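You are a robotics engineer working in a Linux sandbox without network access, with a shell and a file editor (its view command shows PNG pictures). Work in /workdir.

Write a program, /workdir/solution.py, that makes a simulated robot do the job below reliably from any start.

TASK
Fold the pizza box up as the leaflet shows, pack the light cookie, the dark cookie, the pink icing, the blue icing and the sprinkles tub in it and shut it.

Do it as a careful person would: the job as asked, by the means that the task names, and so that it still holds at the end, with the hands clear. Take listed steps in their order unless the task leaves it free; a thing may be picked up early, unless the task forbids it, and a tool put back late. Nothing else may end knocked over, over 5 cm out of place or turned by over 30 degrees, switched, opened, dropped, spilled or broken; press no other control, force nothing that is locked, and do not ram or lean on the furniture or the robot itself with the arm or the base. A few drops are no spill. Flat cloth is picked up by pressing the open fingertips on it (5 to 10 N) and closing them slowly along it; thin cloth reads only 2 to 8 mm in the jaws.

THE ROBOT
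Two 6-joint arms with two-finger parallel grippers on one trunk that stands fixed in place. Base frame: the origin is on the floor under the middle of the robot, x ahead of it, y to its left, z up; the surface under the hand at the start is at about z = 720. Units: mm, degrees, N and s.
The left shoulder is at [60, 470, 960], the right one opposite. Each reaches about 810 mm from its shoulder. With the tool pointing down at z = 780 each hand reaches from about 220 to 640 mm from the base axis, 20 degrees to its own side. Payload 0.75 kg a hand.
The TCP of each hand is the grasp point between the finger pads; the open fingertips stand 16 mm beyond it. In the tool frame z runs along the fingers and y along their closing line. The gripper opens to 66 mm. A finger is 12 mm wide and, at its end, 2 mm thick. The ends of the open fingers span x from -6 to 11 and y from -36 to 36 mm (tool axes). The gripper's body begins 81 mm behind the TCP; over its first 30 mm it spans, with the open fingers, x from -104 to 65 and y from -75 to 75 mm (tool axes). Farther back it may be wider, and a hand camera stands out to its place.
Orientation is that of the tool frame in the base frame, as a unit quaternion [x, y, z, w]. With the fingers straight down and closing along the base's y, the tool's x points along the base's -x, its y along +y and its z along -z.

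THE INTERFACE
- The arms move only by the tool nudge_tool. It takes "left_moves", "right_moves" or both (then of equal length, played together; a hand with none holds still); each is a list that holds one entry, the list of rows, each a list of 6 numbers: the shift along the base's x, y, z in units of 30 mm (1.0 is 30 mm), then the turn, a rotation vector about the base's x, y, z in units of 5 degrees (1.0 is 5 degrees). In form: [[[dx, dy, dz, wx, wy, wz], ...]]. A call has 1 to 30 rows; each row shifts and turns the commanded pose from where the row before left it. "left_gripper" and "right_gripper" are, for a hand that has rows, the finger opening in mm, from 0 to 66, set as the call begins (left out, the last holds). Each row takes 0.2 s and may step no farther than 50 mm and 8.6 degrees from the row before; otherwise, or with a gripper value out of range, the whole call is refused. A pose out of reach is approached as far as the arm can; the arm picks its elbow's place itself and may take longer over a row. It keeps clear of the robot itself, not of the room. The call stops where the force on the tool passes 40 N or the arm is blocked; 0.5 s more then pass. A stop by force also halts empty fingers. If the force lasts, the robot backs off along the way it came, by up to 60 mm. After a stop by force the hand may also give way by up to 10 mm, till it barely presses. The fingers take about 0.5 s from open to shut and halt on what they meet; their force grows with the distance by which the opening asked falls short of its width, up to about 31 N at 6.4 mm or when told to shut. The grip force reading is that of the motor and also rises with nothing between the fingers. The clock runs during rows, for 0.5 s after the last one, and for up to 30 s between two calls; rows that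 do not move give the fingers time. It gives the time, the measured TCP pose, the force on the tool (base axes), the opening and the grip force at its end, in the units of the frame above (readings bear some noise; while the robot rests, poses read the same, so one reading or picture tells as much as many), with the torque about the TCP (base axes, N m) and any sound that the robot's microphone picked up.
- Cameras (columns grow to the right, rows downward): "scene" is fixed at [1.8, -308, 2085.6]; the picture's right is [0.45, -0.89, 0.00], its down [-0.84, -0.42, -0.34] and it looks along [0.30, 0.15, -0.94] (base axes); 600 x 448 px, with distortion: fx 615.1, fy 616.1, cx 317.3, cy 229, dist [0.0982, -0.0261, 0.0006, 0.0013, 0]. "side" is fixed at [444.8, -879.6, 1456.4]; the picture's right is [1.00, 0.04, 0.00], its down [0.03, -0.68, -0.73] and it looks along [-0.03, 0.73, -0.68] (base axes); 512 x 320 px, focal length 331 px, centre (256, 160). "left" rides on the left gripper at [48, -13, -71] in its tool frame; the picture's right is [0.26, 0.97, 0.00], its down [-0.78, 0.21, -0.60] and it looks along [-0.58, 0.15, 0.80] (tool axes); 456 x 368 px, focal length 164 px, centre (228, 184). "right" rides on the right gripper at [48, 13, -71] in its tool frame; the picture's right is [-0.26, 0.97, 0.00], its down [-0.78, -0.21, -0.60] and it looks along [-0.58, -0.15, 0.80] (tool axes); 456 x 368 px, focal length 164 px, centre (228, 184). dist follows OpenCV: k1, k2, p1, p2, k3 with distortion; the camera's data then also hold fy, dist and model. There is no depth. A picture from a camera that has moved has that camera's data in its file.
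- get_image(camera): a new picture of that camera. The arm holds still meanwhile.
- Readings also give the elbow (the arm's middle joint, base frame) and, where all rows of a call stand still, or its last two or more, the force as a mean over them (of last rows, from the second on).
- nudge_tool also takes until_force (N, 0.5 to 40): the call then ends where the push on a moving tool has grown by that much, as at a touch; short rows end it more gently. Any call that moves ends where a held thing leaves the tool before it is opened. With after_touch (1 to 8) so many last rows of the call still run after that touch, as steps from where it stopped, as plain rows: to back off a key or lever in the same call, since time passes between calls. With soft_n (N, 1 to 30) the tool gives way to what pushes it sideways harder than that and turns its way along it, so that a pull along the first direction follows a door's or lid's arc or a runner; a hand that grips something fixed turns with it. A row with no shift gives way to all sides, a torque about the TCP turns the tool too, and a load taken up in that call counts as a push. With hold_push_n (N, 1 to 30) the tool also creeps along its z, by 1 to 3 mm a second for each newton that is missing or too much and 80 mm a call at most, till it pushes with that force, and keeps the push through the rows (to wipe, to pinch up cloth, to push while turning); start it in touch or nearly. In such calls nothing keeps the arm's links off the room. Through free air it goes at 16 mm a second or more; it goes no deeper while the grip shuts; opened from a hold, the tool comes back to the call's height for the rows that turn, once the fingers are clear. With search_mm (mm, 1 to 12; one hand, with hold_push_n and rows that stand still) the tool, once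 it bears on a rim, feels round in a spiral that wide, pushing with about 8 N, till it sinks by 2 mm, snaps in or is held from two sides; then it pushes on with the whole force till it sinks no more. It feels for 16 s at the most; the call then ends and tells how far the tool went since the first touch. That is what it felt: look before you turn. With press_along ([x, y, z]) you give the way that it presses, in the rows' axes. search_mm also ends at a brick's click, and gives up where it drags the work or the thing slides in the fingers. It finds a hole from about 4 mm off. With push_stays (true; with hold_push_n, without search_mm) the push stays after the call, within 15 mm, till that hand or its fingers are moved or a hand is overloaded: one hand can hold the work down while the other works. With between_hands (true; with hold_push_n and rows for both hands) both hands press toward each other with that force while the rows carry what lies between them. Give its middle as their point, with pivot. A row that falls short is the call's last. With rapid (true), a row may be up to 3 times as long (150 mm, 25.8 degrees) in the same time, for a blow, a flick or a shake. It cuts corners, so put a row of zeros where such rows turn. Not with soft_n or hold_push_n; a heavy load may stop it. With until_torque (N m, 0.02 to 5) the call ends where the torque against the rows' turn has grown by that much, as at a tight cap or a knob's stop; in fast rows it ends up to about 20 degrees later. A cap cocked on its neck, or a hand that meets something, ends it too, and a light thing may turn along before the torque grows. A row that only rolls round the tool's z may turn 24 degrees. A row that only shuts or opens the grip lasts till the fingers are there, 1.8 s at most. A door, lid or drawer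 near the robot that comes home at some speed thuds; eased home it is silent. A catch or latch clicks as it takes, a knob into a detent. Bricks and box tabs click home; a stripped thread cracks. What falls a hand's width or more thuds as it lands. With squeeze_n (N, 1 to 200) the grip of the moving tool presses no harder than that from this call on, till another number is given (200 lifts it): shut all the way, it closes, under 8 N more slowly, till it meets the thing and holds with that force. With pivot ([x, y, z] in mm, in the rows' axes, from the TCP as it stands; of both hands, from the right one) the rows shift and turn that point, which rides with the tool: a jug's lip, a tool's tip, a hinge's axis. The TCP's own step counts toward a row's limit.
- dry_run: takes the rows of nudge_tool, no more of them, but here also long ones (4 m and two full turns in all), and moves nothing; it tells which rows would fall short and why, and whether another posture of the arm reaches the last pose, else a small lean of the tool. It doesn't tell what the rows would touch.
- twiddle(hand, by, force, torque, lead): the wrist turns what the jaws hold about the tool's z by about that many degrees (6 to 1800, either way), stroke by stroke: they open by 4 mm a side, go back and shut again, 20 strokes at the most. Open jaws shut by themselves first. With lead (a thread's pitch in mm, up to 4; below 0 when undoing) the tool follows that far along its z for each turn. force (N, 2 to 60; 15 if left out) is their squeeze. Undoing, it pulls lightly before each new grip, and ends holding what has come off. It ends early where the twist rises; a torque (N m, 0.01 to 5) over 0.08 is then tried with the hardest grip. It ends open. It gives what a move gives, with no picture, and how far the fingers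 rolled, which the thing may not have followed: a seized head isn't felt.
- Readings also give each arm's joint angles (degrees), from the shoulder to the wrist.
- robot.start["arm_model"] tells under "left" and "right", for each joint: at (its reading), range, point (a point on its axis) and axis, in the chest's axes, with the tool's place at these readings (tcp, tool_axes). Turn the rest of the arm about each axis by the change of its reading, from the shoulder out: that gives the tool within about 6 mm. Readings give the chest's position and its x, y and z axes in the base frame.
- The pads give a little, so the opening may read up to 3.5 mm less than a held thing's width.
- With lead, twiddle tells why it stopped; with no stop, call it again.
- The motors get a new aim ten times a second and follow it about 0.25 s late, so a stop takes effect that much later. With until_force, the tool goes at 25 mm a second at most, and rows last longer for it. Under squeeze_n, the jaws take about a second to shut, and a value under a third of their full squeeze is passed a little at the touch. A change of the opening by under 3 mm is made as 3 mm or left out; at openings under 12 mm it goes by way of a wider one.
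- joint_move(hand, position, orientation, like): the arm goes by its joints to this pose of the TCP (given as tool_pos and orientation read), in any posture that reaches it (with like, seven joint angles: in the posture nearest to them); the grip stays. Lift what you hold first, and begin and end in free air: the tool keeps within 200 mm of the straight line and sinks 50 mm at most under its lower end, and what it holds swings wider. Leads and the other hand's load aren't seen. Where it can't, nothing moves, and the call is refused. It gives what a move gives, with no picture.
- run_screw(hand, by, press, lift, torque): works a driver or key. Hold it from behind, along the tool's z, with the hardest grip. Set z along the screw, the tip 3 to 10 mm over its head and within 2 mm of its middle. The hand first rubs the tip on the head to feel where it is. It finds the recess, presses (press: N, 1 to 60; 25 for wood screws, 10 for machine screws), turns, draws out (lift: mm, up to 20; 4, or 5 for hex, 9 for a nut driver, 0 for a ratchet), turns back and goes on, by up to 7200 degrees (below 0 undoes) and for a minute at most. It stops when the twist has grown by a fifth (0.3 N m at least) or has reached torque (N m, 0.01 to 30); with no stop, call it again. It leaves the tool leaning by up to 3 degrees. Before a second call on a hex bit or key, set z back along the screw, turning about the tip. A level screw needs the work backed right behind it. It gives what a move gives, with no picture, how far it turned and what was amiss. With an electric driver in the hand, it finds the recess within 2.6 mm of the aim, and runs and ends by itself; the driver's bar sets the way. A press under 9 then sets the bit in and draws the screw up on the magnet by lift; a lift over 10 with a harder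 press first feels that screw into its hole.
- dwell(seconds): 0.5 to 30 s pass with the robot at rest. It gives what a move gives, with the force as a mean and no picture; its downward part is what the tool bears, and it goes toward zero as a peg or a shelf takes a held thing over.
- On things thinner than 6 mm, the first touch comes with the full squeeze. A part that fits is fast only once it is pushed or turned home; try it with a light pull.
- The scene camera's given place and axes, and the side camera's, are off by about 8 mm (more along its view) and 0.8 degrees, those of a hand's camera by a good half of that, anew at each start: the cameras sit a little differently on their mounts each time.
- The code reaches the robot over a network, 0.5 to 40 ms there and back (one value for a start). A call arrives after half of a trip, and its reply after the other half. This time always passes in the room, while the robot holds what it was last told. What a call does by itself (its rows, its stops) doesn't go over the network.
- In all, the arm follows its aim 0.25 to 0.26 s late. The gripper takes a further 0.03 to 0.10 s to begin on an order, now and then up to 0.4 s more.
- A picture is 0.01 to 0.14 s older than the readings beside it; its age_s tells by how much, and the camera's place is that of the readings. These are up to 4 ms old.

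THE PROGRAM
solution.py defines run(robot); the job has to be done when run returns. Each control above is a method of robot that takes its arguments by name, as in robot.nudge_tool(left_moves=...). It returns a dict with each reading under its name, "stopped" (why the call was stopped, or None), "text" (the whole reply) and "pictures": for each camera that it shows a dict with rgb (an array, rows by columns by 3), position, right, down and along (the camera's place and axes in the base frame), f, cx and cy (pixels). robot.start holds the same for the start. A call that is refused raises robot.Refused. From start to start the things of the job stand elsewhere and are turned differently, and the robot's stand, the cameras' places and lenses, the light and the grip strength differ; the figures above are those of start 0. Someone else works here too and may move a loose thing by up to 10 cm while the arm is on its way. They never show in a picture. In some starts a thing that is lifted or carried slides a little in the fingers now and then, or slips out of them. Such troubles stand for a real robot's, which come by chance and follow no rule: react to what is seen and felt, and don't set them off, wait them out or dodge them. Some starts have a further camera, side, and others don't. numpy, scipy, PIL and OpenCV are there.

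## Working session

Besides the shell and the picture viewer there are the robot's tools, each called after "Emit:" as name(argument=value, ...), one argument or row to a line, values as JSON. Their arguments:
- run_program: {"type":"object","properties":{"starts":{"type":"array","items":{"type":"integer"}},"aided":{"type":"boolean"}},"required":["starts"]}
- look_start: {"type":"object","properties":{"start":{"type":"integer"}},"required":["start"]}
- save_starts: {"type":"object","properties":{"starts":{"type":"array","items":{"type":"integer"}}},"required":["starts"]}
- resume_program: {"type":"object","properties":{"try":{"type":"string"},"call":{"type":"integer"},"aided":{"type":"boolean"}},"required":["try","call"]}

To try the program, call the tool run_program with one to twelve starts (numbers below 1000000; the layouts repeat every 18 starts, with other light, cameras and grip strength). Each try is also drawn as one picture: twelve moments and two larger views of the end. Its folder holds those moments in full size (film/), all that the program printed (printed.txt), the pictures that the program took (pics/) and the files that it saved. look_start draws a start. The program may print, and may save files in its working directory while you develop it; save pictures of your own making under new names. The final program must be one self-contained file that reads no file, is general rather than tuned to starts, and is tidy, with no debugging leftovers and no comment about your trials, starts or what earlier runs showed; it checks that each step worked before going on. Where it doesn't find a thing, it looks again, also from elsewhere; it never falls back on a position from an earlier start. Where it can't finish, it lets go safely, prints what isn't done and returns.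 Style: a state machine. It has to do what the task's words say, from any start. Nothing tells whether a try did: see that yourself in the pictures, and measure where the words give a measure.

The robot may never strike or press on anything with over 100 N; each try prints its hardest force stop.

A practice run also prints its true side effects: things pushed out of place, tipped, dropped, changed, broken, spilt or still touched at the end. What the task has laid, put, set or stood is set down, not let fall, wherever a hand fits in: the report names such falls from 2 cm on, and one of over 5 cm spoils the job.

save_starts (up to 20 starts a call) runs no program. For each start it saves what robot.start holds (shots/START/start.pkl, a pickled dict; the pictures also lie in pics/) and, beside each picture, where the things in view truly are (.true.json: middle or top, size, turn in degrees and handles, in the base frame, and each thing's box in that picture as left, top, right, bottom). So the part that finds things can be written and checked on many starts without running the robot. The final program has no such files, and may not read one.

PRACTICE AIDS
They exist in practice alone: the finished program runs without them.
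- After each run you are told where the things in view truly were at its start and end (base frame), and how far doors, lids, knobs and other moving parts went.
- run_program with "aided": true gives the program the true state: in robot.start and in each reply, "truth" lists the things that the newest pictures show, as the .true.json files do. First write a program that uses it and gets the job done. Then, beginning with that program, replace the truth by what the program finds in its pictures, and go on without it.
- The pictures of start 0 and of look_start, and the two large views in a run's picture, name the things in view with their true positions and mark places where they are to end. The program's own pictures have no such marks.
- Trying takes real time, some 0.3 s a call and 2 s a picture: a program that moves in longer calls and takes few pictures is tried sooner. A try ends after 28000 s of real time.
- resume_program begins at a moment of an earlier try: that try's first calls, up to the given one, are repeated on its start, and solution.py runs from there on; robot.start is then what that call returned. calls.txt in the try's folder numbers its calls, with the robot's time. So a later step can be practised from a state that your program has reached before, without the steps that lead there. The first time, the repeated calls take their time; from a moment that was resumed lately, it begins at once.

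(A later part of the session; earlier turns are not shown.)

```bash
cd /workdir && cat src/a_geometry.py src/b_arm.py
```

```text
"""Fold a pizza box from its flat blank, pack five things from the tray into it and shut it.

The robot first calibrates its arms and cameras on the flat blank. From then on a hinged model of
the card is fitted to the pictures after every action, and a state machine picks the next action
from what it sees. Units are mm, degrees, N and s.
"""
from collections import Counter, namedtuple
from contextlib import suppress

import cv2
import numpy as np
from scipy.spatial.transform import Rotation


# ---------------------------------------------------------------------------------------- geometry

X, Y, Z = np.eye(3)
TABLE = 720.
DOWN = np.diag([-1., 1., -1.])


class Trouble(Exception):
    """An action went otherwise than planned."""


class Unreachable(Trouble):
    """An action can't be done with the work where it lies."""


class Slipped(Trouble):
    """What the fingers held has left them."""


def vec(*values):
    return np.array(values, float)


def unit(v):
    return v / np.linalg.norm(v, axis=-1, keepdims=True)


def cos_sin(angle):
    return np.cos(np.radians(angle)), np.sin(np.radians(angle))


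def turn(v):
    """The rotation matrix of a rotation vector."""
    return cv2.Rodrigues(np.radians(v))[0]


def turn_of(R):
    """The rotation vector of a rotation matrix."""
    return np.degrees(Rotation.from_matrix(R).as_rotvec())


def tool_axes(closing, pointing):
    """The orientation of a hand whose fingers point and close along these directions."""
    z = unit(pointing)
    y = unit(closing - z * (closing @ z))
    return np.c_[np.cross(y, z), y, z]


def slide(direction):
    """The twist of a shift by one millimetre."""
    return np.r_[direction, 0, 0, 0]


def spin(axis, point):
    """The twist of a turn by one degree about an axis through a point."""
    return np.radians(np.r_[np.cross(point, axis), axis])


def freedoms(R, point):
    """The six twists along and about the axes of a frame."""
    return [slide(axis) for axis in R.T] + [spin(axis, point) for axis in R.T]


# ---------------------------------------------------------------------------------------- the arms
# A pose is (the point between the fingertips, the tool's axes). An arm's fault is the errors of its
# six joints' zeros, then the shift and the turn of its foot.

SHOULDER = {'left': vec(60, 470, 960), 'right': vec(60, -470, 960)}
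JOINT_SIGN = {'left': vec(-1, 1, 1, -1, 1, -1), 'right': np.ones(6)}
UPPER_ARM, FOREARM, HAND = vec(59.62, 0, 299.98), 300., 199.8
TIP = vec(4, 0, 16)
FAULTLESS = np.zeros(12)
FLANGE = np.array([[0, 0, 1], [0, 1, 0], [-1, 0, 0.]])
LOWEST, HIGHEST = vec(-170, -100, 5, -170, 12, -172), vec(170, 67, 170, 170, 123, 172)
HULL = vec((0, 33, 0, 20), (0, -33, 0, 20), (-4, 70, -106, 22), (-4, -70, -106, 22), (-94, 0, -111, 35),
           (51, 0, -101, 32), (-4, 0, -146, 45), (-4, 0, -216, 40))     # balls round the hand: x, y, z, radius
HEADROOM = {'left': 20, 'right': -14}               # of the hand's body over the table; the left works over the tray
SAG = vec(0, .15, .13, .45, .45, 0)                 # degrees per N m of gravity
GIVE = vec(.35, .1, .11, .35, .5, 2.)               # degrees per N m of push
FRICTION = vec(.18, .45, .55, .22, .3, .25)         # degrees by which a moving joint trails


def links(hand, q, fault=FAULTLESS):
    """The pose at these joint readings, a point on each joint's axis, and the axes."""
    q, shoulder = q + fault[:6], SHOULDER[hand] + fault[6:9]
    waist = turn(fault[9:]) @ turn(q[0] * Z)
    upper = waist @ turn(q[1] * Y)
    fore = upper @ turn((q[2] - 90) * Y)
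    rolled = fore @ turn(q[3] * X)
    flange = rolled @ turn(q[4] * Y) @ turn(q[5] * X)
    elbow = shoulder + upper @ UPPER_ARM
    wrist = elbow + FOREARM * fore[:, 0]
    R = flange @ FLANGE
    return ((wrist + R @ (TIP + HAND * Z), R), np.array([shoulder] * 2 + [elbow] + [wrist] * 3),
            np.array([waist[:, 2], upper[:, 1], fore[:, 1], fore[:, 0], rolled[:, 1], flange[:, 0]]))


def joints_for(hand, pose, fault):
    """The joint readings that give a pose, or None where it is out of reach."""
    foot = turn(fault[9:]).T
    R = foot @ pose[1]
    wrist = foot @ (pose[0] - SHOULDER[hand] - fault[6:9]) - R @ (TIP + HAND * Z)
    out, span, upper = np.hypot(*wrist[:2]), np.linalg.norm(wrist), np.linalg.norm(UPPER_ARM)
    if not 100 < span < upper + FOREARM:
        return None
    rise = np.arctan2(wrist[2], out) + np.arccos((upper ** 2 + span ** 2 - FOREARM ** 2) / (2 * upper * span))
    waist, shoulder, pitch = np.degrees([np.arctan2(wrist[1], wrist[0]), np.arctan2(UPPER_ARM[2], UPPER_ARM[0]) - rise,
                                         np.arctan2(upper * np.sin(rise) - wrist[2], out - upper * np.cos(rise))])
    M = (turn(waist * Z) @ turn(pitch * Y)).T @ R @ FLANGE.T
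    bends = np.arctan2(M[1, 0], -M[2, 0]), np.arccos(np.clip(M[0, 0], -1, 1)), np.arctan2(M[0, 1], M[0, 2])
    return vec(waist, shoulder, pitch + 90 - shoulder, *np.degrees(bends)) - fault[:6]


def weight_torques(hand, q):
    """What the arm's own weight puts on each joint, in N m."""
    (_, R), points, axes = links(hand, q)
    shoulder, elbow, wrist = points[1:4]
    masses = ((.8, .3 * shoulder + .7 * elbow), (.8, .65 * elbow + .35 * wrist), (.32, .15 * elbow + .85 * wrist),
              (.41, wrist + 50 * R[:, 2]), (.45, wrist + 110 * R[:, 2] - 12 * R[:, 0]))
    torques = np.zeros(6)
    for last, (mass, centre) in enumerate(masses, 2):
        torques[:last] += (np.cross(centre - points[:last], -9.81e-3 * mass * Z) * axes[:last]).sum(1)
    return torques


def hull(pose):
    """The middles of the balls that enclose the hand."""
    return pose[0] + HULL[:, :3] @ pose[1].T


def shifted(pose, shift):
    return pose[0] + shift, pose[1]


def drawn_back(pose, distance):
    """The pose moved back along the fingers."""
    return shifted(pose, -distance * pose[1][:, 2])


def blend(first, last, share):
    """The pose that lies this share of the way between two."""
    return first[0] + share * (last[0] - first[0]), turn(share * turn_of(last[1] @ first[1].T)) @ first[1]


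def between(first, last, count):
    return [blend(first, last, share) for share in np.linspace(0, 1, count)]


class Arm:
    """Moves one hand, making up for its joints' zero errors, their sag and their friction."""

    def __init__(self, robot, hand, fault):
        self.robot, self.hand, self.fault, self.reading = robot, hand, fault, robot.start
        self.longer, self.clicks = 0., 0
        self.resume()

    def resume(self):
        """Takes the arm's measured posture as its aim."""
        self.q, self.way, self.trim, self.push = self.joints, np.zeros(6), np.zeros(6), np.zeros(3)
        self.command = links(self.hand, self.feed())[0]

    @property
    def joints(self):
        return np.delete(self.reading[self.hand + '_joint angles'], 2) * JOINT_SIGN[self.hand]

    @property
    def gap(self):
        return self.reading[self.hand + '_finger_gap']

    @property
    def pose(self):
        return self.pose_at(self.joints)

    @property
    def aim(self):
        return self.pose_at(self.q)

    def pose_at(self, q):
        return drawn_back(links(self.hand, q, self.fault)[0], -self.longer)

    def joints_at(self, pose):
        return joints_for(self.hand, drawn_back(pose, self.longer), self.fault)

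    def margin(self, pose):
        """How far a pose is from the joints' limits and from the robot's frame; below 0 it can't be had."""
        q = self.joints_at(pose)
        if q is None:
            return -99.
        x, y, z = hull(pose).T
        too_low = TABLE + HEADROOM[self.hand] - (z - HULL[:, 3])[2:].min()
        if too_low > 0:
            return -too_low / 2
        beam = np.hypot(np.maximum(x - 150, 0), np.maximum(z - 833, 0)) - 30
        pedestal = np.hypot(x - 60, y - SHOULDER[self.hand][1]) - 110
        trunk = np.hypot(np.maximum(x - 120, 0), np.maximum(abs(y) - 80, 0)) - 30
        return min((q - LOWEST).min(), (HIGHEST - q).min(), (np.array([beam, pedestal, trunk]) - HULL[:, 3]).min() / 2)

    def easiest(self, plan, styles, allowed=lambda poses: True, least=1, enough=22):
        """The style for which the arm best reaches all the poses of plan(*style), and those poses."""
        best = None
        for style in styles:
            poses = plan(*style)
            if all(self.margin(pose) > least for pose in poses) and allowed(poses):
                best, least = (style, poses), min(map(self.margin, poses))
                if least > enough:
                    break
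        if best is None:
            raise Unreachable(f'the {self.hand} hand finds no way to reach the work')
        return best

    def solve(self, pose):
        if self.margin(pose) < -3:
            raise Trouble(f'the {self.hand} hand cannot reach {pose[0].round()}')
        return self.joints_at(pose)

    def feed(self):
        """The joint angles to ask for so that the arm comes to rest at its aim, with its push."""
        (tip, _), points, axes = links(self.hand, self.q)
        weight = weight_torques(self.hand, self.q)
        friction = FRICTION + vec(0, .085 * abs(weight[1]), 0, 0, 0, 0)
        push = np.cross(axes, tip - points) @ self.push / 1000
        return self.q - SAG * weight + friction * self.way + GIVE * push + self.trim

    def note(self, reading):
        self.reading = reading
        self.clicks += sum(line.count('click') for line in reading['text'].splitlines() if line.startswith('heard'))
        if reading['stopped']:
            self.resume()
            if 'left the tool' in reading['stopped']:
                raise Slipped(f'the {self.hand} hand has lost its hold')
            raise Trouble(f'the {self.hand} hand was stopped')

    def jump(self, pose):
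        """Goes through free air by the joints."""
        q = self.solve(pose)
        self.q, self.way, self.trim, self.push = q, np.sign(q - self.joints), np.zeros(6), np.zeros(3)
        asked = self.feed()
        tip, R = self.command = links(self.hand, asked)[0]
        self.note(self.robot.joint_move(
            hand=self.hand, position=(tip - R @ TIP).tolist(), orientation=Rotation.from_matrix(R).as_quat().tolist(),
            like=np.insert(asked * JOINT_SIGN[self.hand], 2, 0).tolist()))

    def rows(self):
        """The rows that lead from the last command to the present aim."""
        (tip, R), (last_tip, last_R) = links(self.hand, self.feed())[0], self.command
        shift, swing = tip - last_tip - (R - last_R) @ TIP, turn_of(R @ last_R.T)
        count = int(max(np.linalg.norm(shift) / 49, np.linalg.norm(swing) / 8.5)) + 1
        self.command = tip, R
        return [(np.r_[shift / 30, swing / 5] / count).tolist()] * count

    def send(self, rows, gap=None, squeeze=200):
        grip = {} if gap is None else {self.hand + '_gripper': float(gap), 'squeeze_n': squeeze}
        for k in range(0, len(rows), 30):
            self.note(self.robot.nudge_tool(**{self.hand + '_moves': [rows[k:k + 30]]}, **grip))

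    def follow(self, poses, push=None, gap=None):
        """Goes through the poses, while its push (N, a vector) changes evenly to the one given."""
        postures = [self.solve(pose) for pose in poses]
        pushes = np.linspace(self.push, self.push if push is None else push, len(poses) + 1)[1:]
        rows = []
        for q, self.push in zip(postures, pushes):
            self.q, self.way = q, np.clip(self.way + (q - self.q) / .05, -1, 1)
            rows += self.rows()
        self.send(rows, gap)

    def line(self, pose, step=25, swing=6, **more):
        """Goes straight to a pose and slows down at the end."""
        here = self.aim
        count = int(max(np.linalg.norm(pose[0] - here[0]) / step, np.linalg.norm(turn_of(pose[1] @ here[1].T)) / swing)) + 1
        shares = np.r_[1:count, count - .35, count - .08, count] / count if count > 1 else [1]
        self.follow([blend(here, pose, share) for share in shares], **more)

    def shift(self, shift, **more):
        self.line(shifted(self.aim, shift), **more)

    def press(self, push):
        self.follow([self.aim], push)

    def bear(self, poses, push):
        """Goes through the poses and keeps up the push by following the work as it yields; gives that shift."""
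        way, sunk = unit(push), 0.
        for part in [poses[:1]] + [poses[k:k + 5] for k in range(0, len(poses), 5)]:
            self.follow([shifted(pose, sunk * way) for pose in part], push)
            sunk = np.clip(sunk + (self.pose[0] - self.aim[0]) @ way, 0, 9)
        return sunk * way

    def grip(self, gap, rows=2, squeeze=200):
        self.send([[0.] * 6] * rows, gap, squeeze)

    def hold(self, seconds):
        self.note(self.robot.dwell(seconds=seconds))

    def settle(self):
        """Works off what the joints still lack of their aim."""
        for _ in range(3):
            miss = self.q - self.joints
            off = abs(miss) > .12 * vec(1, 1, 1, 2, 2, 4)
            if not off.any():
                return
            self.trim += np.where(off & (np.sign(miss) == np.sign(self.way)), .8 * miss, 0)
            self.way = np.where(off, np.sign(miss), self.way)
            self.send(self.rows())
```

Emit:
run_program(
  starts=[7,9,1,3,4,6,8,10],
  aided=true,
)

```text
start 7: the program ran to its end; ended at 1393 s after 912 calls; force stops 0; side effects: none; picture: runs/067_start7/film.png
truly, at the start (base frame, mm): pizza box middle [494.0, -320.0, 721.0], turned -154.0 degrees; light cookie middle [333.0, 93.0, 732.0], turned -90.0 degrees; pizza box inside top [495.0, -322.0, 723.0], turned -154.0 degrees; dark cookie middle [345.0, 17.0, 732.0], turned -70.0 degrees; pink icing middle [420.0, 93.0, 735.0], turned -90.0 degrees; blue icing middle [430.0, 17.0, 735.0], turned -90.0 degrees; sprinkles tub middle [503.0, 55.0, 735.0], turned -90.0 degrees; teal party tray middle [415.0, 55.0, 725.0], turned -90.0 degrees; pizza box right front ear middle [337.0, -260.0, 721.0], turned to -0.0 degrees (shut 90.0, open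 0.0); pizza box front wall middle [442.0, -212.0, 721.0], turned to -0.0 degrees (shut 90.0, open 0.0); pizza box right side middle [390.0, -371.0, 721.0], turned to 0.0 degrees (shut 90.0, open 0.0); pizza box wall top middle [430.0, -187.0, 721.0], turned to -0.0 degrees (shut 90.0, open 0.0); pizza box inner wall middle [418.0, -163.0, 721.0], turned to 0.0 degrees (shut 90.0, open 0.0); pizza box left front ear middle [545.0, -160.0, 721.0], turned to -0.0 degrees (shut 90.0, open 0.0); pizza box right back ear middle [442.0, -479.0, 721.0], turned to 0.0 degrees (shut 90.0, open 0.0); pizza box left side middle [598.0, -270.0, 721.0], turned to 0.0 degrees (shut 90.0, open 0.0)
truly, at the end (base frame, mm): pizza box middle [372.0, -140.0, 721.0], turned -175.0 degrees; light cookie middle [334.0, -175.0, 731.0], turned -45.0 degrees; pizza box inside top [372.0, -141.0, 723.0], turned -175.0 degrees; dark cookie middle [332.0, -103.0, 731.0], turned -13.0 degrees; pink icing middle [420.0, -183.0, 734.0], turned -178.0 degrees; blue icing middle [401.0, -139.0, 734.0], turned -180.0 degrees; sprinkles tub middle [413.0, -91.0, 734.0], turned -45.0 degrees; lighting board middle [585.0, 565.0, 767.0], turned -180.0 degrees; teal party tray middle [417.0, 58.0, 725.0], turned -90.0 degrees
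truly, parts that move: pizza box right front ear turns from 90 (shut) to 0 (open) degrees: -0 at the start, -16.9 to 149 on the way, 89.6 at the end; pizza box front wall turns from 90 (shut) to 0 (open) degrees: -0 at the start, -4.3 to 90.7 on the way, 89.4 at the end; pizza box right side turns from 90 (shut) to 0 (open) degrees: 0 at the start, 0 to 143.7 on the way, 90 at the end; pizza box wall top turns from 90 (shut) to 0 (open) degrees: -0 at the start, -0 to 98.1 on the way, 83.1 at the end; pizza box inner wall turns from 90 (shut) to 0 (open) degrees: 0 at the start, 0 to 108.4 on the way, 96 at the end; pizza box left front ear turns from 90 (shut) to 0 (open) degrees: -0 at the start, -19.1 to 150.7 on the way, 89.6 at the end; pizza box right back ear turns from 90 (shut) to 0 (open) degrees: 0 at the start, -17.3 to 150.6 on the way, 89.4 at the end; pizza box left side turns from 90 (shut) to 0 (open) degrees: 0 at the start, 0 to 144.5 on the way, 89.5 at the end

start 9: the program ran to its end; ended at 1476 s after 978 calls; force stops 0; side effects: none; picture: runs/067_start9/film.png
truly, at the start (base frame, mm): pizza box middle [454.0, -261.0, 721.0], turned 170.0 degrees; light cookie middle [283.0, 143.0, 732.0], turned -90.0 degrees; pizza box inside top [454.0, -263.0, 723.0], turned 170.0 degrees; dark cookie middle [295.0, 67.0, 732.0], turned -70.0 degrees; pink icing middle [370.0, 143.0, 735.0], turned -90.0 degrees; blue icing middle [380.0, 67.0, 735.0], turned -90.0 degrees; sprinkles tub middle [453.0, 105.0, 735.0], turned -90.0 degrees; teal party tray middle [365.0, 105.0, 725.0], turned -90.0 degrees; pizza box right side middle [340.0, -241.0, 721.0], turned to 0.0 degrees (shut 90.0, open 0.0); pizza box right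 front ear middle [362.0, -120.0, 721.0], turned to -0.0 degrees (shut 90.0, open 0.0); pizza box front wall middle [475.0, -142.0, 721.0], turned to -0.0 degrees (shut 90.0, open 0.0); pizza box wall top middle [480.0, -115.0, 721.0], turned to -0.0 degrees (shut 90.0, open 0.0); pizza box inner wall middle [485.0, -89.0, 721.0], turned to 0.0 degrees (shut 90.0, open 0.0); pizza box right back ear middle [319.0, -359.0, 721.0], turned to 0.0 degrees (shut 90.0, open 0.0); pizza box back wall middle [433.0, -380.0, 721.0], turned to -0.0 degrees (shut 90.0, open 0.0); pizza box left side middle [568.0, -282.0, 721.0], turned to 0.0 degrees (shut 90.0, open 0.0)
truly, at the end (base frame, mm): pizza box middle [376.0, -158.0, 721.0], turned -176.0 degrees; light cookie middle [346.0, -202.0, 731.0], turned -74.0 degrees; pizza box inside top [376.0, -159.0, 723.0], turned -176.0 degrees; dark cookie middle [337.0, -127.0, 731.0], turned -154.0 degrees; pink icing middle [427.0, -204.0, 734.0], turned -115.0 degrees; blue icing middle [398.0, -164.0, 734.0], turned -175.0 degrees; sprinkles tub middle [419.0, -109.0, 734.0], turned 105.0 degrees; teal party tray middle [368.0, 110.0, 725.0], turned -91.0 degrees; lighting board middle [535.0, 615.0, 767.0], turned -180.0 degrees
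truly, parts that move: pizza box right side turns from 90 (shut) to 0 (open) degrees: 0 at the start, -0.1 to 144.5 on the way, 89.4 at the end; pizza box right front ear turns from 90 (shut) to 0 (open) degrees: -0 at the start, -18.8 to 151.6 on the way, 89.6 at the end; pizza box front wall turns from 90 (shut) to 0 (open) degrees: -0 at the start, -3.9 to 90.7 on the way, 89.4 at the end; pizza box wall top turns from 90 (shut) to 0 (open) degrees: -0 at the start, -0 to 97.8 on the way, 83.7 at the end; pizza box inner wall turns from 90 (shut) to 0 (open) degrees: 0 at the start, 0 to 107.1 on the way, 95.4 at the end; pizza box right back ear turns from 90 (shut) to 0 (open) degrees: 0 at the start, -19.2 to 146.9 on the way, 89.6 at the end; pizza box back wall turns from 90 (shut) to 0 (open) degrees: -0 at the start, -1.3 to 90.5 on the way, 89.5 at the end; pizza box left side turns from 90 (shut) to 0 (open) degrees: 0 at the start, 0 to 144.8 on the way, 89.4 at the end

start 1: the program ran to its end; ended at 1471 s after 970 calls; force stops 0; side effects: none; picture: runs/067_start1/film.png
truly, at the start (base frame, mm): pizza box middle [375.0, -152.0, 721.0], turned 146.0 degrees; light cookie middle [334.0, 212.0, 732.0], turned -92.0 degrees; pizza box inside top [374.0, -153.0, 723.0], turned 146.0 degrees; dark cookie middle [344.0, 136.0, 732.0], turned -72.0 degrees; pink icing middle [421.0, 209.0, 735.0], turned -92.0 degrees; blue icing middle [429.0, 133.0, 735.0], turned -92.0 degrees; sprinkles tub middle [503.0, 168.0, 735.0], turned -92.0 degrees; teal party tray middle [415.0, 171.0, 725.0], turned -92.0 degrees; pizza box right side middle [280.0, -86.0, 721.0], turned to 0.0 degrees (shut 90.0, open 0.0); pizza box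 right front ear middle [349.0, 15.0, 721.0], turned to 0.0 degrees (shut 90.0, open 0.0); pizza box right back ear middle [212.0, -186.0, 721.0], turned to 0.0 degrees (shut 90.0, open 0.0); pizza box front wall middle [444.0, -52.0, 721.0], turned to -0.0 degrees (shut 90.0, open 0.0); pizza box wall top middle [459.0, -29.0, 721.0], turned to -0.0 degrees (shut 90.0, open 0.0); pizza box back wall middle [307.0, -251.0, 721.0], turned to -0.0 degrees (shut 90.0, open 0.0); pizza box inner wall middle [474.0, -7.0, 721.0], turned to -0.0 degrees (shut 90.0, open 0.0); pizza box left side middle [471.0, -217.0, 721.0], turned to -0.0 degrees (shut 90.0, open 0.0)
truly, at the end (base frame, mm): pizza box middle [371.0, -157.0, 721.0], turned -178.0 degrees; light cookie middle [346.0, -201.0, 731.0], turned 176.0 degrees; pizza box inside top [371.0, -159.0, 723.0], turned -178.0 degrees; dark cookie middle [332.0, -120.0, 731.0], turned 13.0 degrees; pink icing middle [417.0, -205.0, 734.0], turned -168.0 degrees; blue icing middle [396.0, -153.0, 734.0], turned -168.0 degrees; sprinkles tub middle [417.0, -110.0, 734.0], turned -124.0 degrees; teal party tray middle [420.0, 169.0, 725.0], turned -92.0 degrees
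truly, parts that move: pizza box right side turns from 90 (shut) to 0 (open) degrees: 0 at the start, 0 to 145.8 on the way, 89.6 at the end; pizza box right front ear turns from 90 (shut) to 0 (open) degrees: 0 at the start, -22.6 to 148.8 on the way, 89.6 at the end; pizza box right back ear turns from 90 (shut) to 0 (open) degrees: 0 at the start, -23.1 to 150.4 on the way, 89.4 at the end; pizza box front wall turns from 90 (shut) to 0 (open) degrees: -0 at the start, -6 to 90.6 on the way, 89.4 at the end; pizza box wall top turns from 90 (shut) to 0 (open) degrees: -0 at the start, -0 to 97.9 on the way, 86.3 at the end; pizza box back wall turns from 90 (shut) to 0 (open) degrees: -0 at the start, -4.1 to 90.5 on the way, 87.5 at the end; pizza box inner wall turns from 90 (shut) to 0 (open) degrees: -0 at the start, -0 to 107.8 on the way, 92.8 at the end; pizza box left side turns from 90 (shut) to 0 (open) degrees: -0 at the start, -0 to 145.2 on the way, 89.8 at the end

start 3: the program ran to its end; ended at 1623 s after 1069 calls; force stops 1, the hardest at 40 N; side effects: none; picture: runs/067_start3/film.png
truly, at the start (base frame, mm): pizza box middle [413.0, -246.0, 721.0], turned 165.0 degrees; light cookie middle [524.0, 62.0, 732.0], turned 82.0 degrees; pizza box inside top [413.0, -248.0, 723.0], turned 165.0 degrees; dark cookie middle [523.0, 139.0, 732.0], turned 102.0 degrees; pink icing middle [438.0, 74.0, 735.0], turned 82.0 degrees; blue icing middle [439.0, 151.0, 735.0], turned 82.0 degrees; sprinkles tub middle [361.0, 123.0, 735.0], turned 82.0 degrees; pizza box left side middle [525.0, -275.0, 721.0], turned to 0.0 degrees (shut 90.0, open 0.0); pizza box back wall middle [382.0, -363.0, 721.0], turned to -0.0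 degrees (shut 90.0, open 0.0); pizza box left back ear middle [494.0, -392.0, 721.0], turned to 0.0 degrees (shut 90.0, open 0.0); pizza box front wall middle [444.0, -129.0, 721.0], turned to -0.0 degrees (shut 90.0, open 0.0); pizza box left front ear middle [556.0, -157.0, 721.0], turned to -0.0 degrees (shut 90.0, open 0.0); pizza box right side middle [301.0, -217.0, 721.0], turned to 0.0 degrees (shut 90.0, open 0.0); pizza box wall top middle [451.0, -103.0, 721.0], turned to -0.0 degrees (shut 90.0, open 0.0); teal party tray middle [448.0, 111.0, 725.0], turned 82.0 degrees; pizza box right back ear middle [271.0, -333.0, 721.0], turned to 0.0 degrees (shut 90.0, open 0.0)
truly, at the end (base frame, mm): pizza box middle [394.0, -262.0, 721.0], turned -177.0 degrees; light cookie middle [222.0, 35.0, 728.0], turned 6.0 degrees; pizza box inside top [395.0, -263.0, 723.0], turned -177.0 degrees; dark cookie middle [524.0, 137.0, 732.0], turned 102.0 degrees; pink icing middle [439.0, 73.0, 735.0], turned 82.0 degrees; blue icing middle [440.0, 150.0, 735.0], turned 82.0 degrees; sprinkles tub middle [363.0, 123.0, 735.0], turned 82.0 degrees; pizza box lid flap middle [412.0, -581.0, 807.0], turned to 68.0 degrees (shut 90.0, open 0.0); pizza box right lid wing middle [320.0, -494.0, 781.0], turned to 90.3 degrees (shut 90.0, open 0.0); pizza box lid middle [407.0, -491.0, 762.0], turned to -1.9 degrees (shut 90.0, open 0.0); pizza box left lid wing middle [494.0, -484.0, 781.0], turned to 90.3 degrees (shut 90.0, open 0.0); teal party tray middle [450.0, 110.0, 725.0], turned 82.0 degrees; pizza box back wall middle [401.0, -381.0, 729.0], turned to 18.2 degrees (shut 90.0, open 0.0); lighting board middle [535.0, 615.0, 767.0], turned -180.0 degrees; pizza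 box right back ear middle [335.0, -359.0, 745.0], turned to 88.6 degrees (shut 90.0, open 0.0); pizza box left back ear middle [464.0, -352.0, 746.0], turned to 88.0 degrees (shut 90.0, open 0.0)
truly, parts that move: pizza box left side turns from 90 (shut) to 0 (open) degrees: 0 at the start, 0 to 146 on the way, 89.2 at the end; pizza box back wall turns from 90 (shut) to 0 (open) degrees: -0 at the start, -1.2 to 49.4 on the way, 18.2 at the end; pizza box left back ear turns from 90 (shut) to 0 (open) degrees: 0 at the start, -23.3 to 149.9 on the way, 88 at the end; pizza box front wall turns from 90 (shut) to 0 (open) degrees: -0 at the start, -5.5 to 90.6 on the way, 89.4 at the end; pizza box left front ear turns from 90 (shut) to 0 (open) degrees: -0 at the start, -22.8 to 150 on the way, 89.6 at the end; pizza box right side turns from 90 (shut) to 0 (open) degrees: 0 at the start, 0 to 145.3 on the way, 90 at the end; pizza box wall top turns from 90 (shut) to 0 (open) degrees: -0 at the start, -0 to 98.4 on the way, 86 at the end; pizza box right back ear turns from 90 (shut) to 0 (open) degrees: 0 at the start, -21.5 to 149.9 on the way, 88.6 at the end

start 4: the program ran to its end; ended at 1404 s after 896 calls; force stops 0; side effects: none; picture: runs/067_start4/film.png
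truly, at the start (base frame, mm): pizza box middle [411.0, -230.0, 721.0], turned 166.0 degrees; light cookie middle [283.0, 139.0, 732.0], turned -94.0 degrees; pizza box inside top [411.0, -231.0, 723.0], turned 166.0 degrees; dark cookie middle [290.0, 62.0, 732.0], turned -74.0 degrees; pink icing middle [369.0, 133.0, 735.0], turned -94.0 degrees; blue icing middle [375.0, 57.0, 735.0], turned -94.0 degrees; sprinkles tub middle [450.0, 90.0, 735.0], turned -94.0 degrees; pizza box right front ear middle [329.0, -83.0, 721.0], turned to -0.0 degrees (shut 90.0, open 0.0); pizza box right side middle [299.0, -202.0, 721.0], turned to 0.0 degrees (shut 90.0, open 0.0); pizza box front wall middle [440.0, -113.0, 721.0], turned to -0.0 degrees (shut 90.0, open 0.0); teal party tray middle [362.0, 96.0, 725.0], turned -94.0 degrees; pizza box wall top middle [447.0, -86.0, 721.0], turned to -0.0 degrees (shut 90.0, open 0.0); pizza box inner wall middle [453.0, -60.0, 721.0], turned to 0.0 degrees (shut 90.0, open 0.0); pizza box right back ear middle [270.0, -318.0, 721.0], turned to 0.0 degrees (shut 90.0, open 0.0); pizza box left front ear middle [553.0, -139.0, 721.0], turned to -0.0 degrees (shut 90.0, open 0.0); pizza box back wall middle [382.0, -347.0, 721.0], turned to -0.0 degrees (shut 90.0, open 0.0)
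truly, at the end (base frame, mm): pizza box middle [365.0, -158.0, 721.0], turned -176.0 degrees; light cookie middle [334.0, -195.0, 731.0], turned -95.0 degrees; pizza box inside top [365.0, -159.0, 723.0], turned -176.0 degrees; dark cookie middle [325.0, -126.0, 731.0], turned -162.0 degrees; pink icing middle [412.0, -203.0, 734.0], turned 177.0 degrees; blue icing middle [396.0, -158.0, 734.0], turned 177.0 degrees; sprinkles tub middle [406.0, -111.0, 734.0], turned -63.0 degrees; teal party tray middle [364.0, 100.0, 725.0], turned -94.0 degrees; lighting board middle [535.0, 615.0, 767.0], turned -180.0 degrees
truly, parts that move: pizza box right front ear turns from 90 (shut) to 0 (open) degrees: -0 at the start, -19.9 to 150.9 on the way, 89.6 at the end; pizza box right side turns from 90 (shut) to 0 (open) degrees: 0 at the start, 0 to 144.8 on the way, 89.4 at the end; pizza box front wall turns from 90 (shut) to 0 (open) degrees: -0 at the start, -3.6 to 90.6 on the way, 89.5 at the end; pizza box wall top turns from 90 (shut) to 0 (open) degrees: -0 at the start, -0 to 98 on the way, 81.4 at the end; pizza box inner wall turns from 90 (shut) to 0 (open) degrees: 0 at the start, 0 to 105.9 on the way, 97.7 at the end; pizza box right back ear turns from 90 (shut) to 0 (open) degrees: 0 at the start, -20.3 to 151 on the way, 89.6 at the end; pizza box left front ear turns from 90 (shut) to 0 (open) degrees: -0 at the start, -20.3 to 151.1 on the way, 89.6 at the end; pizza box back wall turns from 90 (shut) to 0 (open) degrees: -0 at the start, -2.4 to 90.5 on the way, 89.9 at the end

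start 6: the program ran to its end; ended at 1434 s after 932 calls; force stops 0; side effects: none; picture: runs/067_start6/film.png
truly, at the start (base frame, mm): pizza box middle [516.0, -304.0, 721.0], turned -171.0 degrees; light cookie middle [567.0, 25.0, 732.0], turned 100.0 degrees; pizza box inside top [516.0, -305.0, 723.0], turned -171.0 degrees; dark cookie middle [543.0, 98.0, 732.0], turned 120.0 degrees; pink icing middle [481.0, 11.0, 735.0], turned 100.0 degrees; blue icing middle [459.0, 84.0, 735.0], turned 100.0 degrees; sprinkles tub middle [393.0, 35.0, 735.0], turned 100.0 degrees; pizza box right front ear middle [382.0, -202.0, 721.0], turned to -0.0 degrees (shut 90.0, open 0.0); pizza box right side middle [402.0, -323.0, 721.0], turned to 0.0 degrees (shut 90.0, open 0.0); pizza box front wall middle [496.0, -184.0, 721.0], turned to -0.0 degrees (shut 90.0, open 0.0); pizza box wall top middle [491.0, -157.0, 721.0], turned to -0.0 degrees (shut 90.0, open 0.0); pizza box inner wall middle [487.0, -131.0, 721.0], turned to 0.0 degrees (shut 90.0, open 0.0); pizza box right back ear middle [422.0, -441.0, 721.0], turned to 0.0 degrees (shut 90.0, open 0.0); lighting board middle [585.0, 565.0, 767.0], turned -180.0 degrees; pizza box left front ear middle [610.0, -164.0, 721.0], turned to -0.0 degrees (shut 90.0, open 0.0); pizza box back wall middle [536.0, -423.0, 721.0], turned to -0.0 degrees (shut 90.0, open 0.0)
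truly, at the end (base frame, mm): pizza box middle [372.0, -159.0, 721.0], turned -176.0 degrees; light cookie middle [337.0, -205.0, 731.0], turned 11.0 degrees; pizza box inside top [372.0, -161.0, 723.0], turned -176.0 degrees; dark cookie middle [330.0, -128.0, 731.0], turned -44.0 degrees; pink icing middle [420.0, -208.0, 734.0], turned 11.0 degrees; blue icing middle [401.0, -160.0, 734.0], turned 10.0 degrees; sprinkles tub middle [409.0, -115.0, 734.0], turned 146.0 degrees; lighting board middle [585.0, 565.0, 767.0], turned -180.0 degrees; teal party tray middle [485.0, 50.0, 725.0], turned 99.0 degrees
truly, parts that move: pizza box right front ear turns from 90 (shut) to 0 (open) degrees: -0 at the start, -18.8 to 151.3 on the way, 89.6 at the end; pizza box right side turns from 90 (shut) to 0 (open) degrees: 0 at the start, 0 to 144.5 on the way, 89.4 at the end; pizza box front wall turns from 90 (shut) to 0 (open) degrees: -0 at the start, -3.6 to 90.7 on the way, 89.4 at the end; pizza box wall top turns from 90 (shut) to 0 (open) degrees: -0 at the start, -0.1 to 98.3 on the way, 89.3 at the end; pizza box inner wall turns from 90 (shut) to 0 (open) degrees: 0 at the start, 0 to 106.3 on the way, 89.9 at the end; pizza box right back ear turns from 90 (shut) to 0 (open) degrees: 0 at the start, -19.2 to 151.3 on the way, 89.5 at the end; pizza box left front ear turns from 90 (shut) to 0 (open) degrees: -0 at the start, -19 to 150.4 on the way, 89.6 at the end; pizza box back wall turns from 90 (shut) to 0 (open) degrees: -0 at the start, -2 to 90.5 on the way, 89.2 at the end

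start 8: the program ran to its end; ended at 1396 s after 907 calls; force stops 0; side effects: none; picture: runs/067_start8/film.png
truly, at the start (base frame, mm): pizza box middle [401.0, -181.0, 721.0], turned 153.0 degrees; light cookie middle [287.0, 213.0, 732.0], turned -95.0 degrees; pizza box inside top [401.0, -183.0, 723.0], turned 153.0 degrees; dark cookie middle [292.0, 136.0, 732.0], turned -75.0 degrees; pink icing middle [373.0, 205.0, 735.0], turned -95.0 degrees; blue icing middle [376.0, 128.0, 735.0], turned -95.0 degrees; sprinkles tub middle [452.0, 159.0, 735.0], turned -95.0 degrees; pizza box right side middle [298.0, -129.0, 721.0], turned to 0.0 degrees (shut 90.0, open 0.0); pizza box right front ear middle [354.0, -20.0, 721.0], turned to -0.0 degrees (shut 90.0, open 0.0); pizza box front wall middle [456.0, -74.0, 721.0], turned to -0.0 degrees (shut 90.0, open 0.0); pizza box wall top middle [469.0, -50.0, 721.0], turned to -0.0 degrees (shut 90.0, open 0.0); teal party tray middle [365.0, 167.0, 725.0], turned -95.0 degrees; pizza box right back ear middle [244.0, -236.0, 721.0], turned to 0.0 degrees (shut 90.0, open 0.0); pizza box inner wall middle [481.0, -26.0, 721.0], turned to 0.0 degrees (shut 90.0, open 0.0); pizza box back wall middle [347.0, -289.0, 721.0], turned to -0.0 degrees (shut 90.0, open 0.0); pizza box left side middle [504.0, -234.0, 721.0], turned to 0.0 degrees (shut 90.0, open 0.0)
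truly, at the end (base frame, mm): pizza box middle [373.0, -158.0, 721.0], turned -178.0 degrees; light cookie middle [346.0, -201.0, 731.0], turned -23.0 degrees; pizza box inside top [373.0, -160.0, 723.0], turned -178.0 degrees; dark cookie middle [336.0, -122.0, 731.0], turned -32.0 degrees; pink icing middle [417.0, -205.0, 734.0], turned -171.0 degrees; blue icing middle [400.0, -157.0, 734.0], turned -171.0 degrees; sprinkles tub middle [416.0, -110.0, 734.0], turned -157.0 degrees; teal party tray middle [369.0, 165.0, 725.0], turned -95.0 degrees; lighting board middle [535.0, 665.0, 767.0], turned -180.0 degrees
truly, parts that move: pizza box right side turns from 90 (shut) to 0 (open) degrees: 0 at the start, 0 to 145.1 on the way, 89.4 at the end; pizza box right front ear turns from 90 (shut) to 0 (open) degrees: -0 at the start, -20.5 to 153.1 on the way, 89.6 at the end; pizza box front wall turns from 90 (shut) to 0 (open) degrees: -0 at the start, -4.1 to 90.6 on the way, 89.4 at the end; pizza box wall top turns from 90 (shut) to 0 (open) degrees: -0 at the start, -0 to 97.8 on the way, 82.6 at the end; pizza box right back ear turns from 90 (shut) to 0 (open) degrees: 0 at the start, -20.9 to 151.5 on the way, 89.6 at the end; pizza box inner wall turns from 90 (shut) to 0 (open) degrees: 0 at the start, 0 to 106.1 on the way, 96.5 at the end; pizza box back wall turns from 90 (shut) to 0 (open) degrees: -0 at the start, -2.5 to 90.5 on the way, 89.6 at the end; pizza box left side turns from 90 (shut) to 0 (open) degrees: 0 at the start, -0.1 to 145.3 on the way, 89.9 at the end

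start 10: the program ran to its end; ended at 1335 s after 878 calls; force stops 0; side effects: none; picture: runs/067_start10/film.png
truly, at the start (base frame, mm): pizza box middle [393.0, -168.0, 721.0], turned -165.0 degrees; light cookie middle [464.0, 98.0, 732.0], turned 88.0 degrees; pizza box inside top [394.0, -170.0, 723.0], turned -165.0 degrees; dark cookie middle [454.0, 174.0, 732.0], turned 108.0 degrees; pink icing middle [377.0, 101.0, 735.0], turned 88.0 degrees; blue icing middle [369.0, 177.0, 735.0], turned 88.0 degrees; sprinkles tub middle [295.0, 142.0, 735.0], turned 88.0 degrees; pizza box right side middle [281.0, -197.0, 721.0], turned to 0.0 degrees (shut 90.0, open 0.0); pizza box back wall middle [423.0, -285.0, 721.0], turned to -0.0 degrees (shut 90.0, open 0.0); pizza box left side middle [505.0, -139.0, 721.0], turned to 0.0 degrees (shut 90.0, open 0.0); pizza box front wall middle [363.0, -51.0, 721.0], turned to -0.0 degrees (shut 90.0, open 0.0); pizza box right back ear middle [311.0, -314.0, 721.0], turned to 0.0 degrees (shut 90.0, open 0.0); pizza box wall top middle [356.0, -25.0, 721.0], turned to -0.0 degrees (shut 90.0, open 0.0); pizza box right front ear middle [251.0, -79.0, 721.0], turned to -0.0 degrees (shut 90.0, open 0.0); pizza box left back ear middle [535.0, -256.0, 721.0], turned to 0.0 degrees (shut 90.0, open 0.0); teal party tray middle [383.0, 139.0, 725.0], turned 88.0 degrees
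truly, at the end (base frame, mm): pizza box middle [381.0, -138.0, 721.0], turned -177.0 degrees; light cookie middle [356.0, -188.0, 731.0], turned 26.0 degrees; pizza box inside top [381.0, -140.0, 723.0], turned -177.0 degrees; dark cookie middle [346.0, -107.0, 731.0], turned 45.0 degrees; pink icing middle [429.0, -186.0, 734.0], turned 24.0 degrees; blue icing middle [410.0, -138.0, 734.0], turned -4.0 degrees; sprinkles tub middle [426.0, -87.0, 734.0], turned 148.0 degrees; teal party tray middle [386.0, 136.0, 725.0], turned 89.0 degrees; lighting board middle [535.0, 665.0, 767.0], turned -180.0 degrees; pizza box wall top middle [376.0, -45.0, 770.0], turned to 82.7 degrees (shut 90.0, open 0.0)
truly, parts that move: pizza box right side turns from 90 (shut) to 0 (open) degrees: 0 at the start, 0 to 143.4 on the way, 89.4 at the end; pizza box back wall turns from 90 (shut) to 0 (open) degrees: -0 at the start, -2.3 to 90.5 on the way, 89.7 at the end; pizza box left side turns from 90 (shut) to 0 (open) degrees: 0 at the start, 0 to 145 on the way, 89.6 at the end; pizza box front wall turns from 90 (shut) to 0 (open) degrees: -0 at the start, -3.3 to 90.6 on the way, 89.4 at the end; pizza box right back ear turns from 90 (shut) to 0 (open) degrees: 0 at the start, -20.6 to 152.1 on the way, 89.6 at the end; pizza box wall top turns from 90 (shut) to 0 (open) degrees: -0 at the start, -0 to 98.2 on the way, 82.7 at the end; pizza box right front ear turns from 90 (shut) to 0 (open) degrees: -0 at the start, -20.6 to 152.1 on the way, 89.6 at the end; pizza box left back ear turns from 90 (shut) to 0 (open) degrees: 0 at the start, -20.8 to 150.6 on the way, 89.6 at the end
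```

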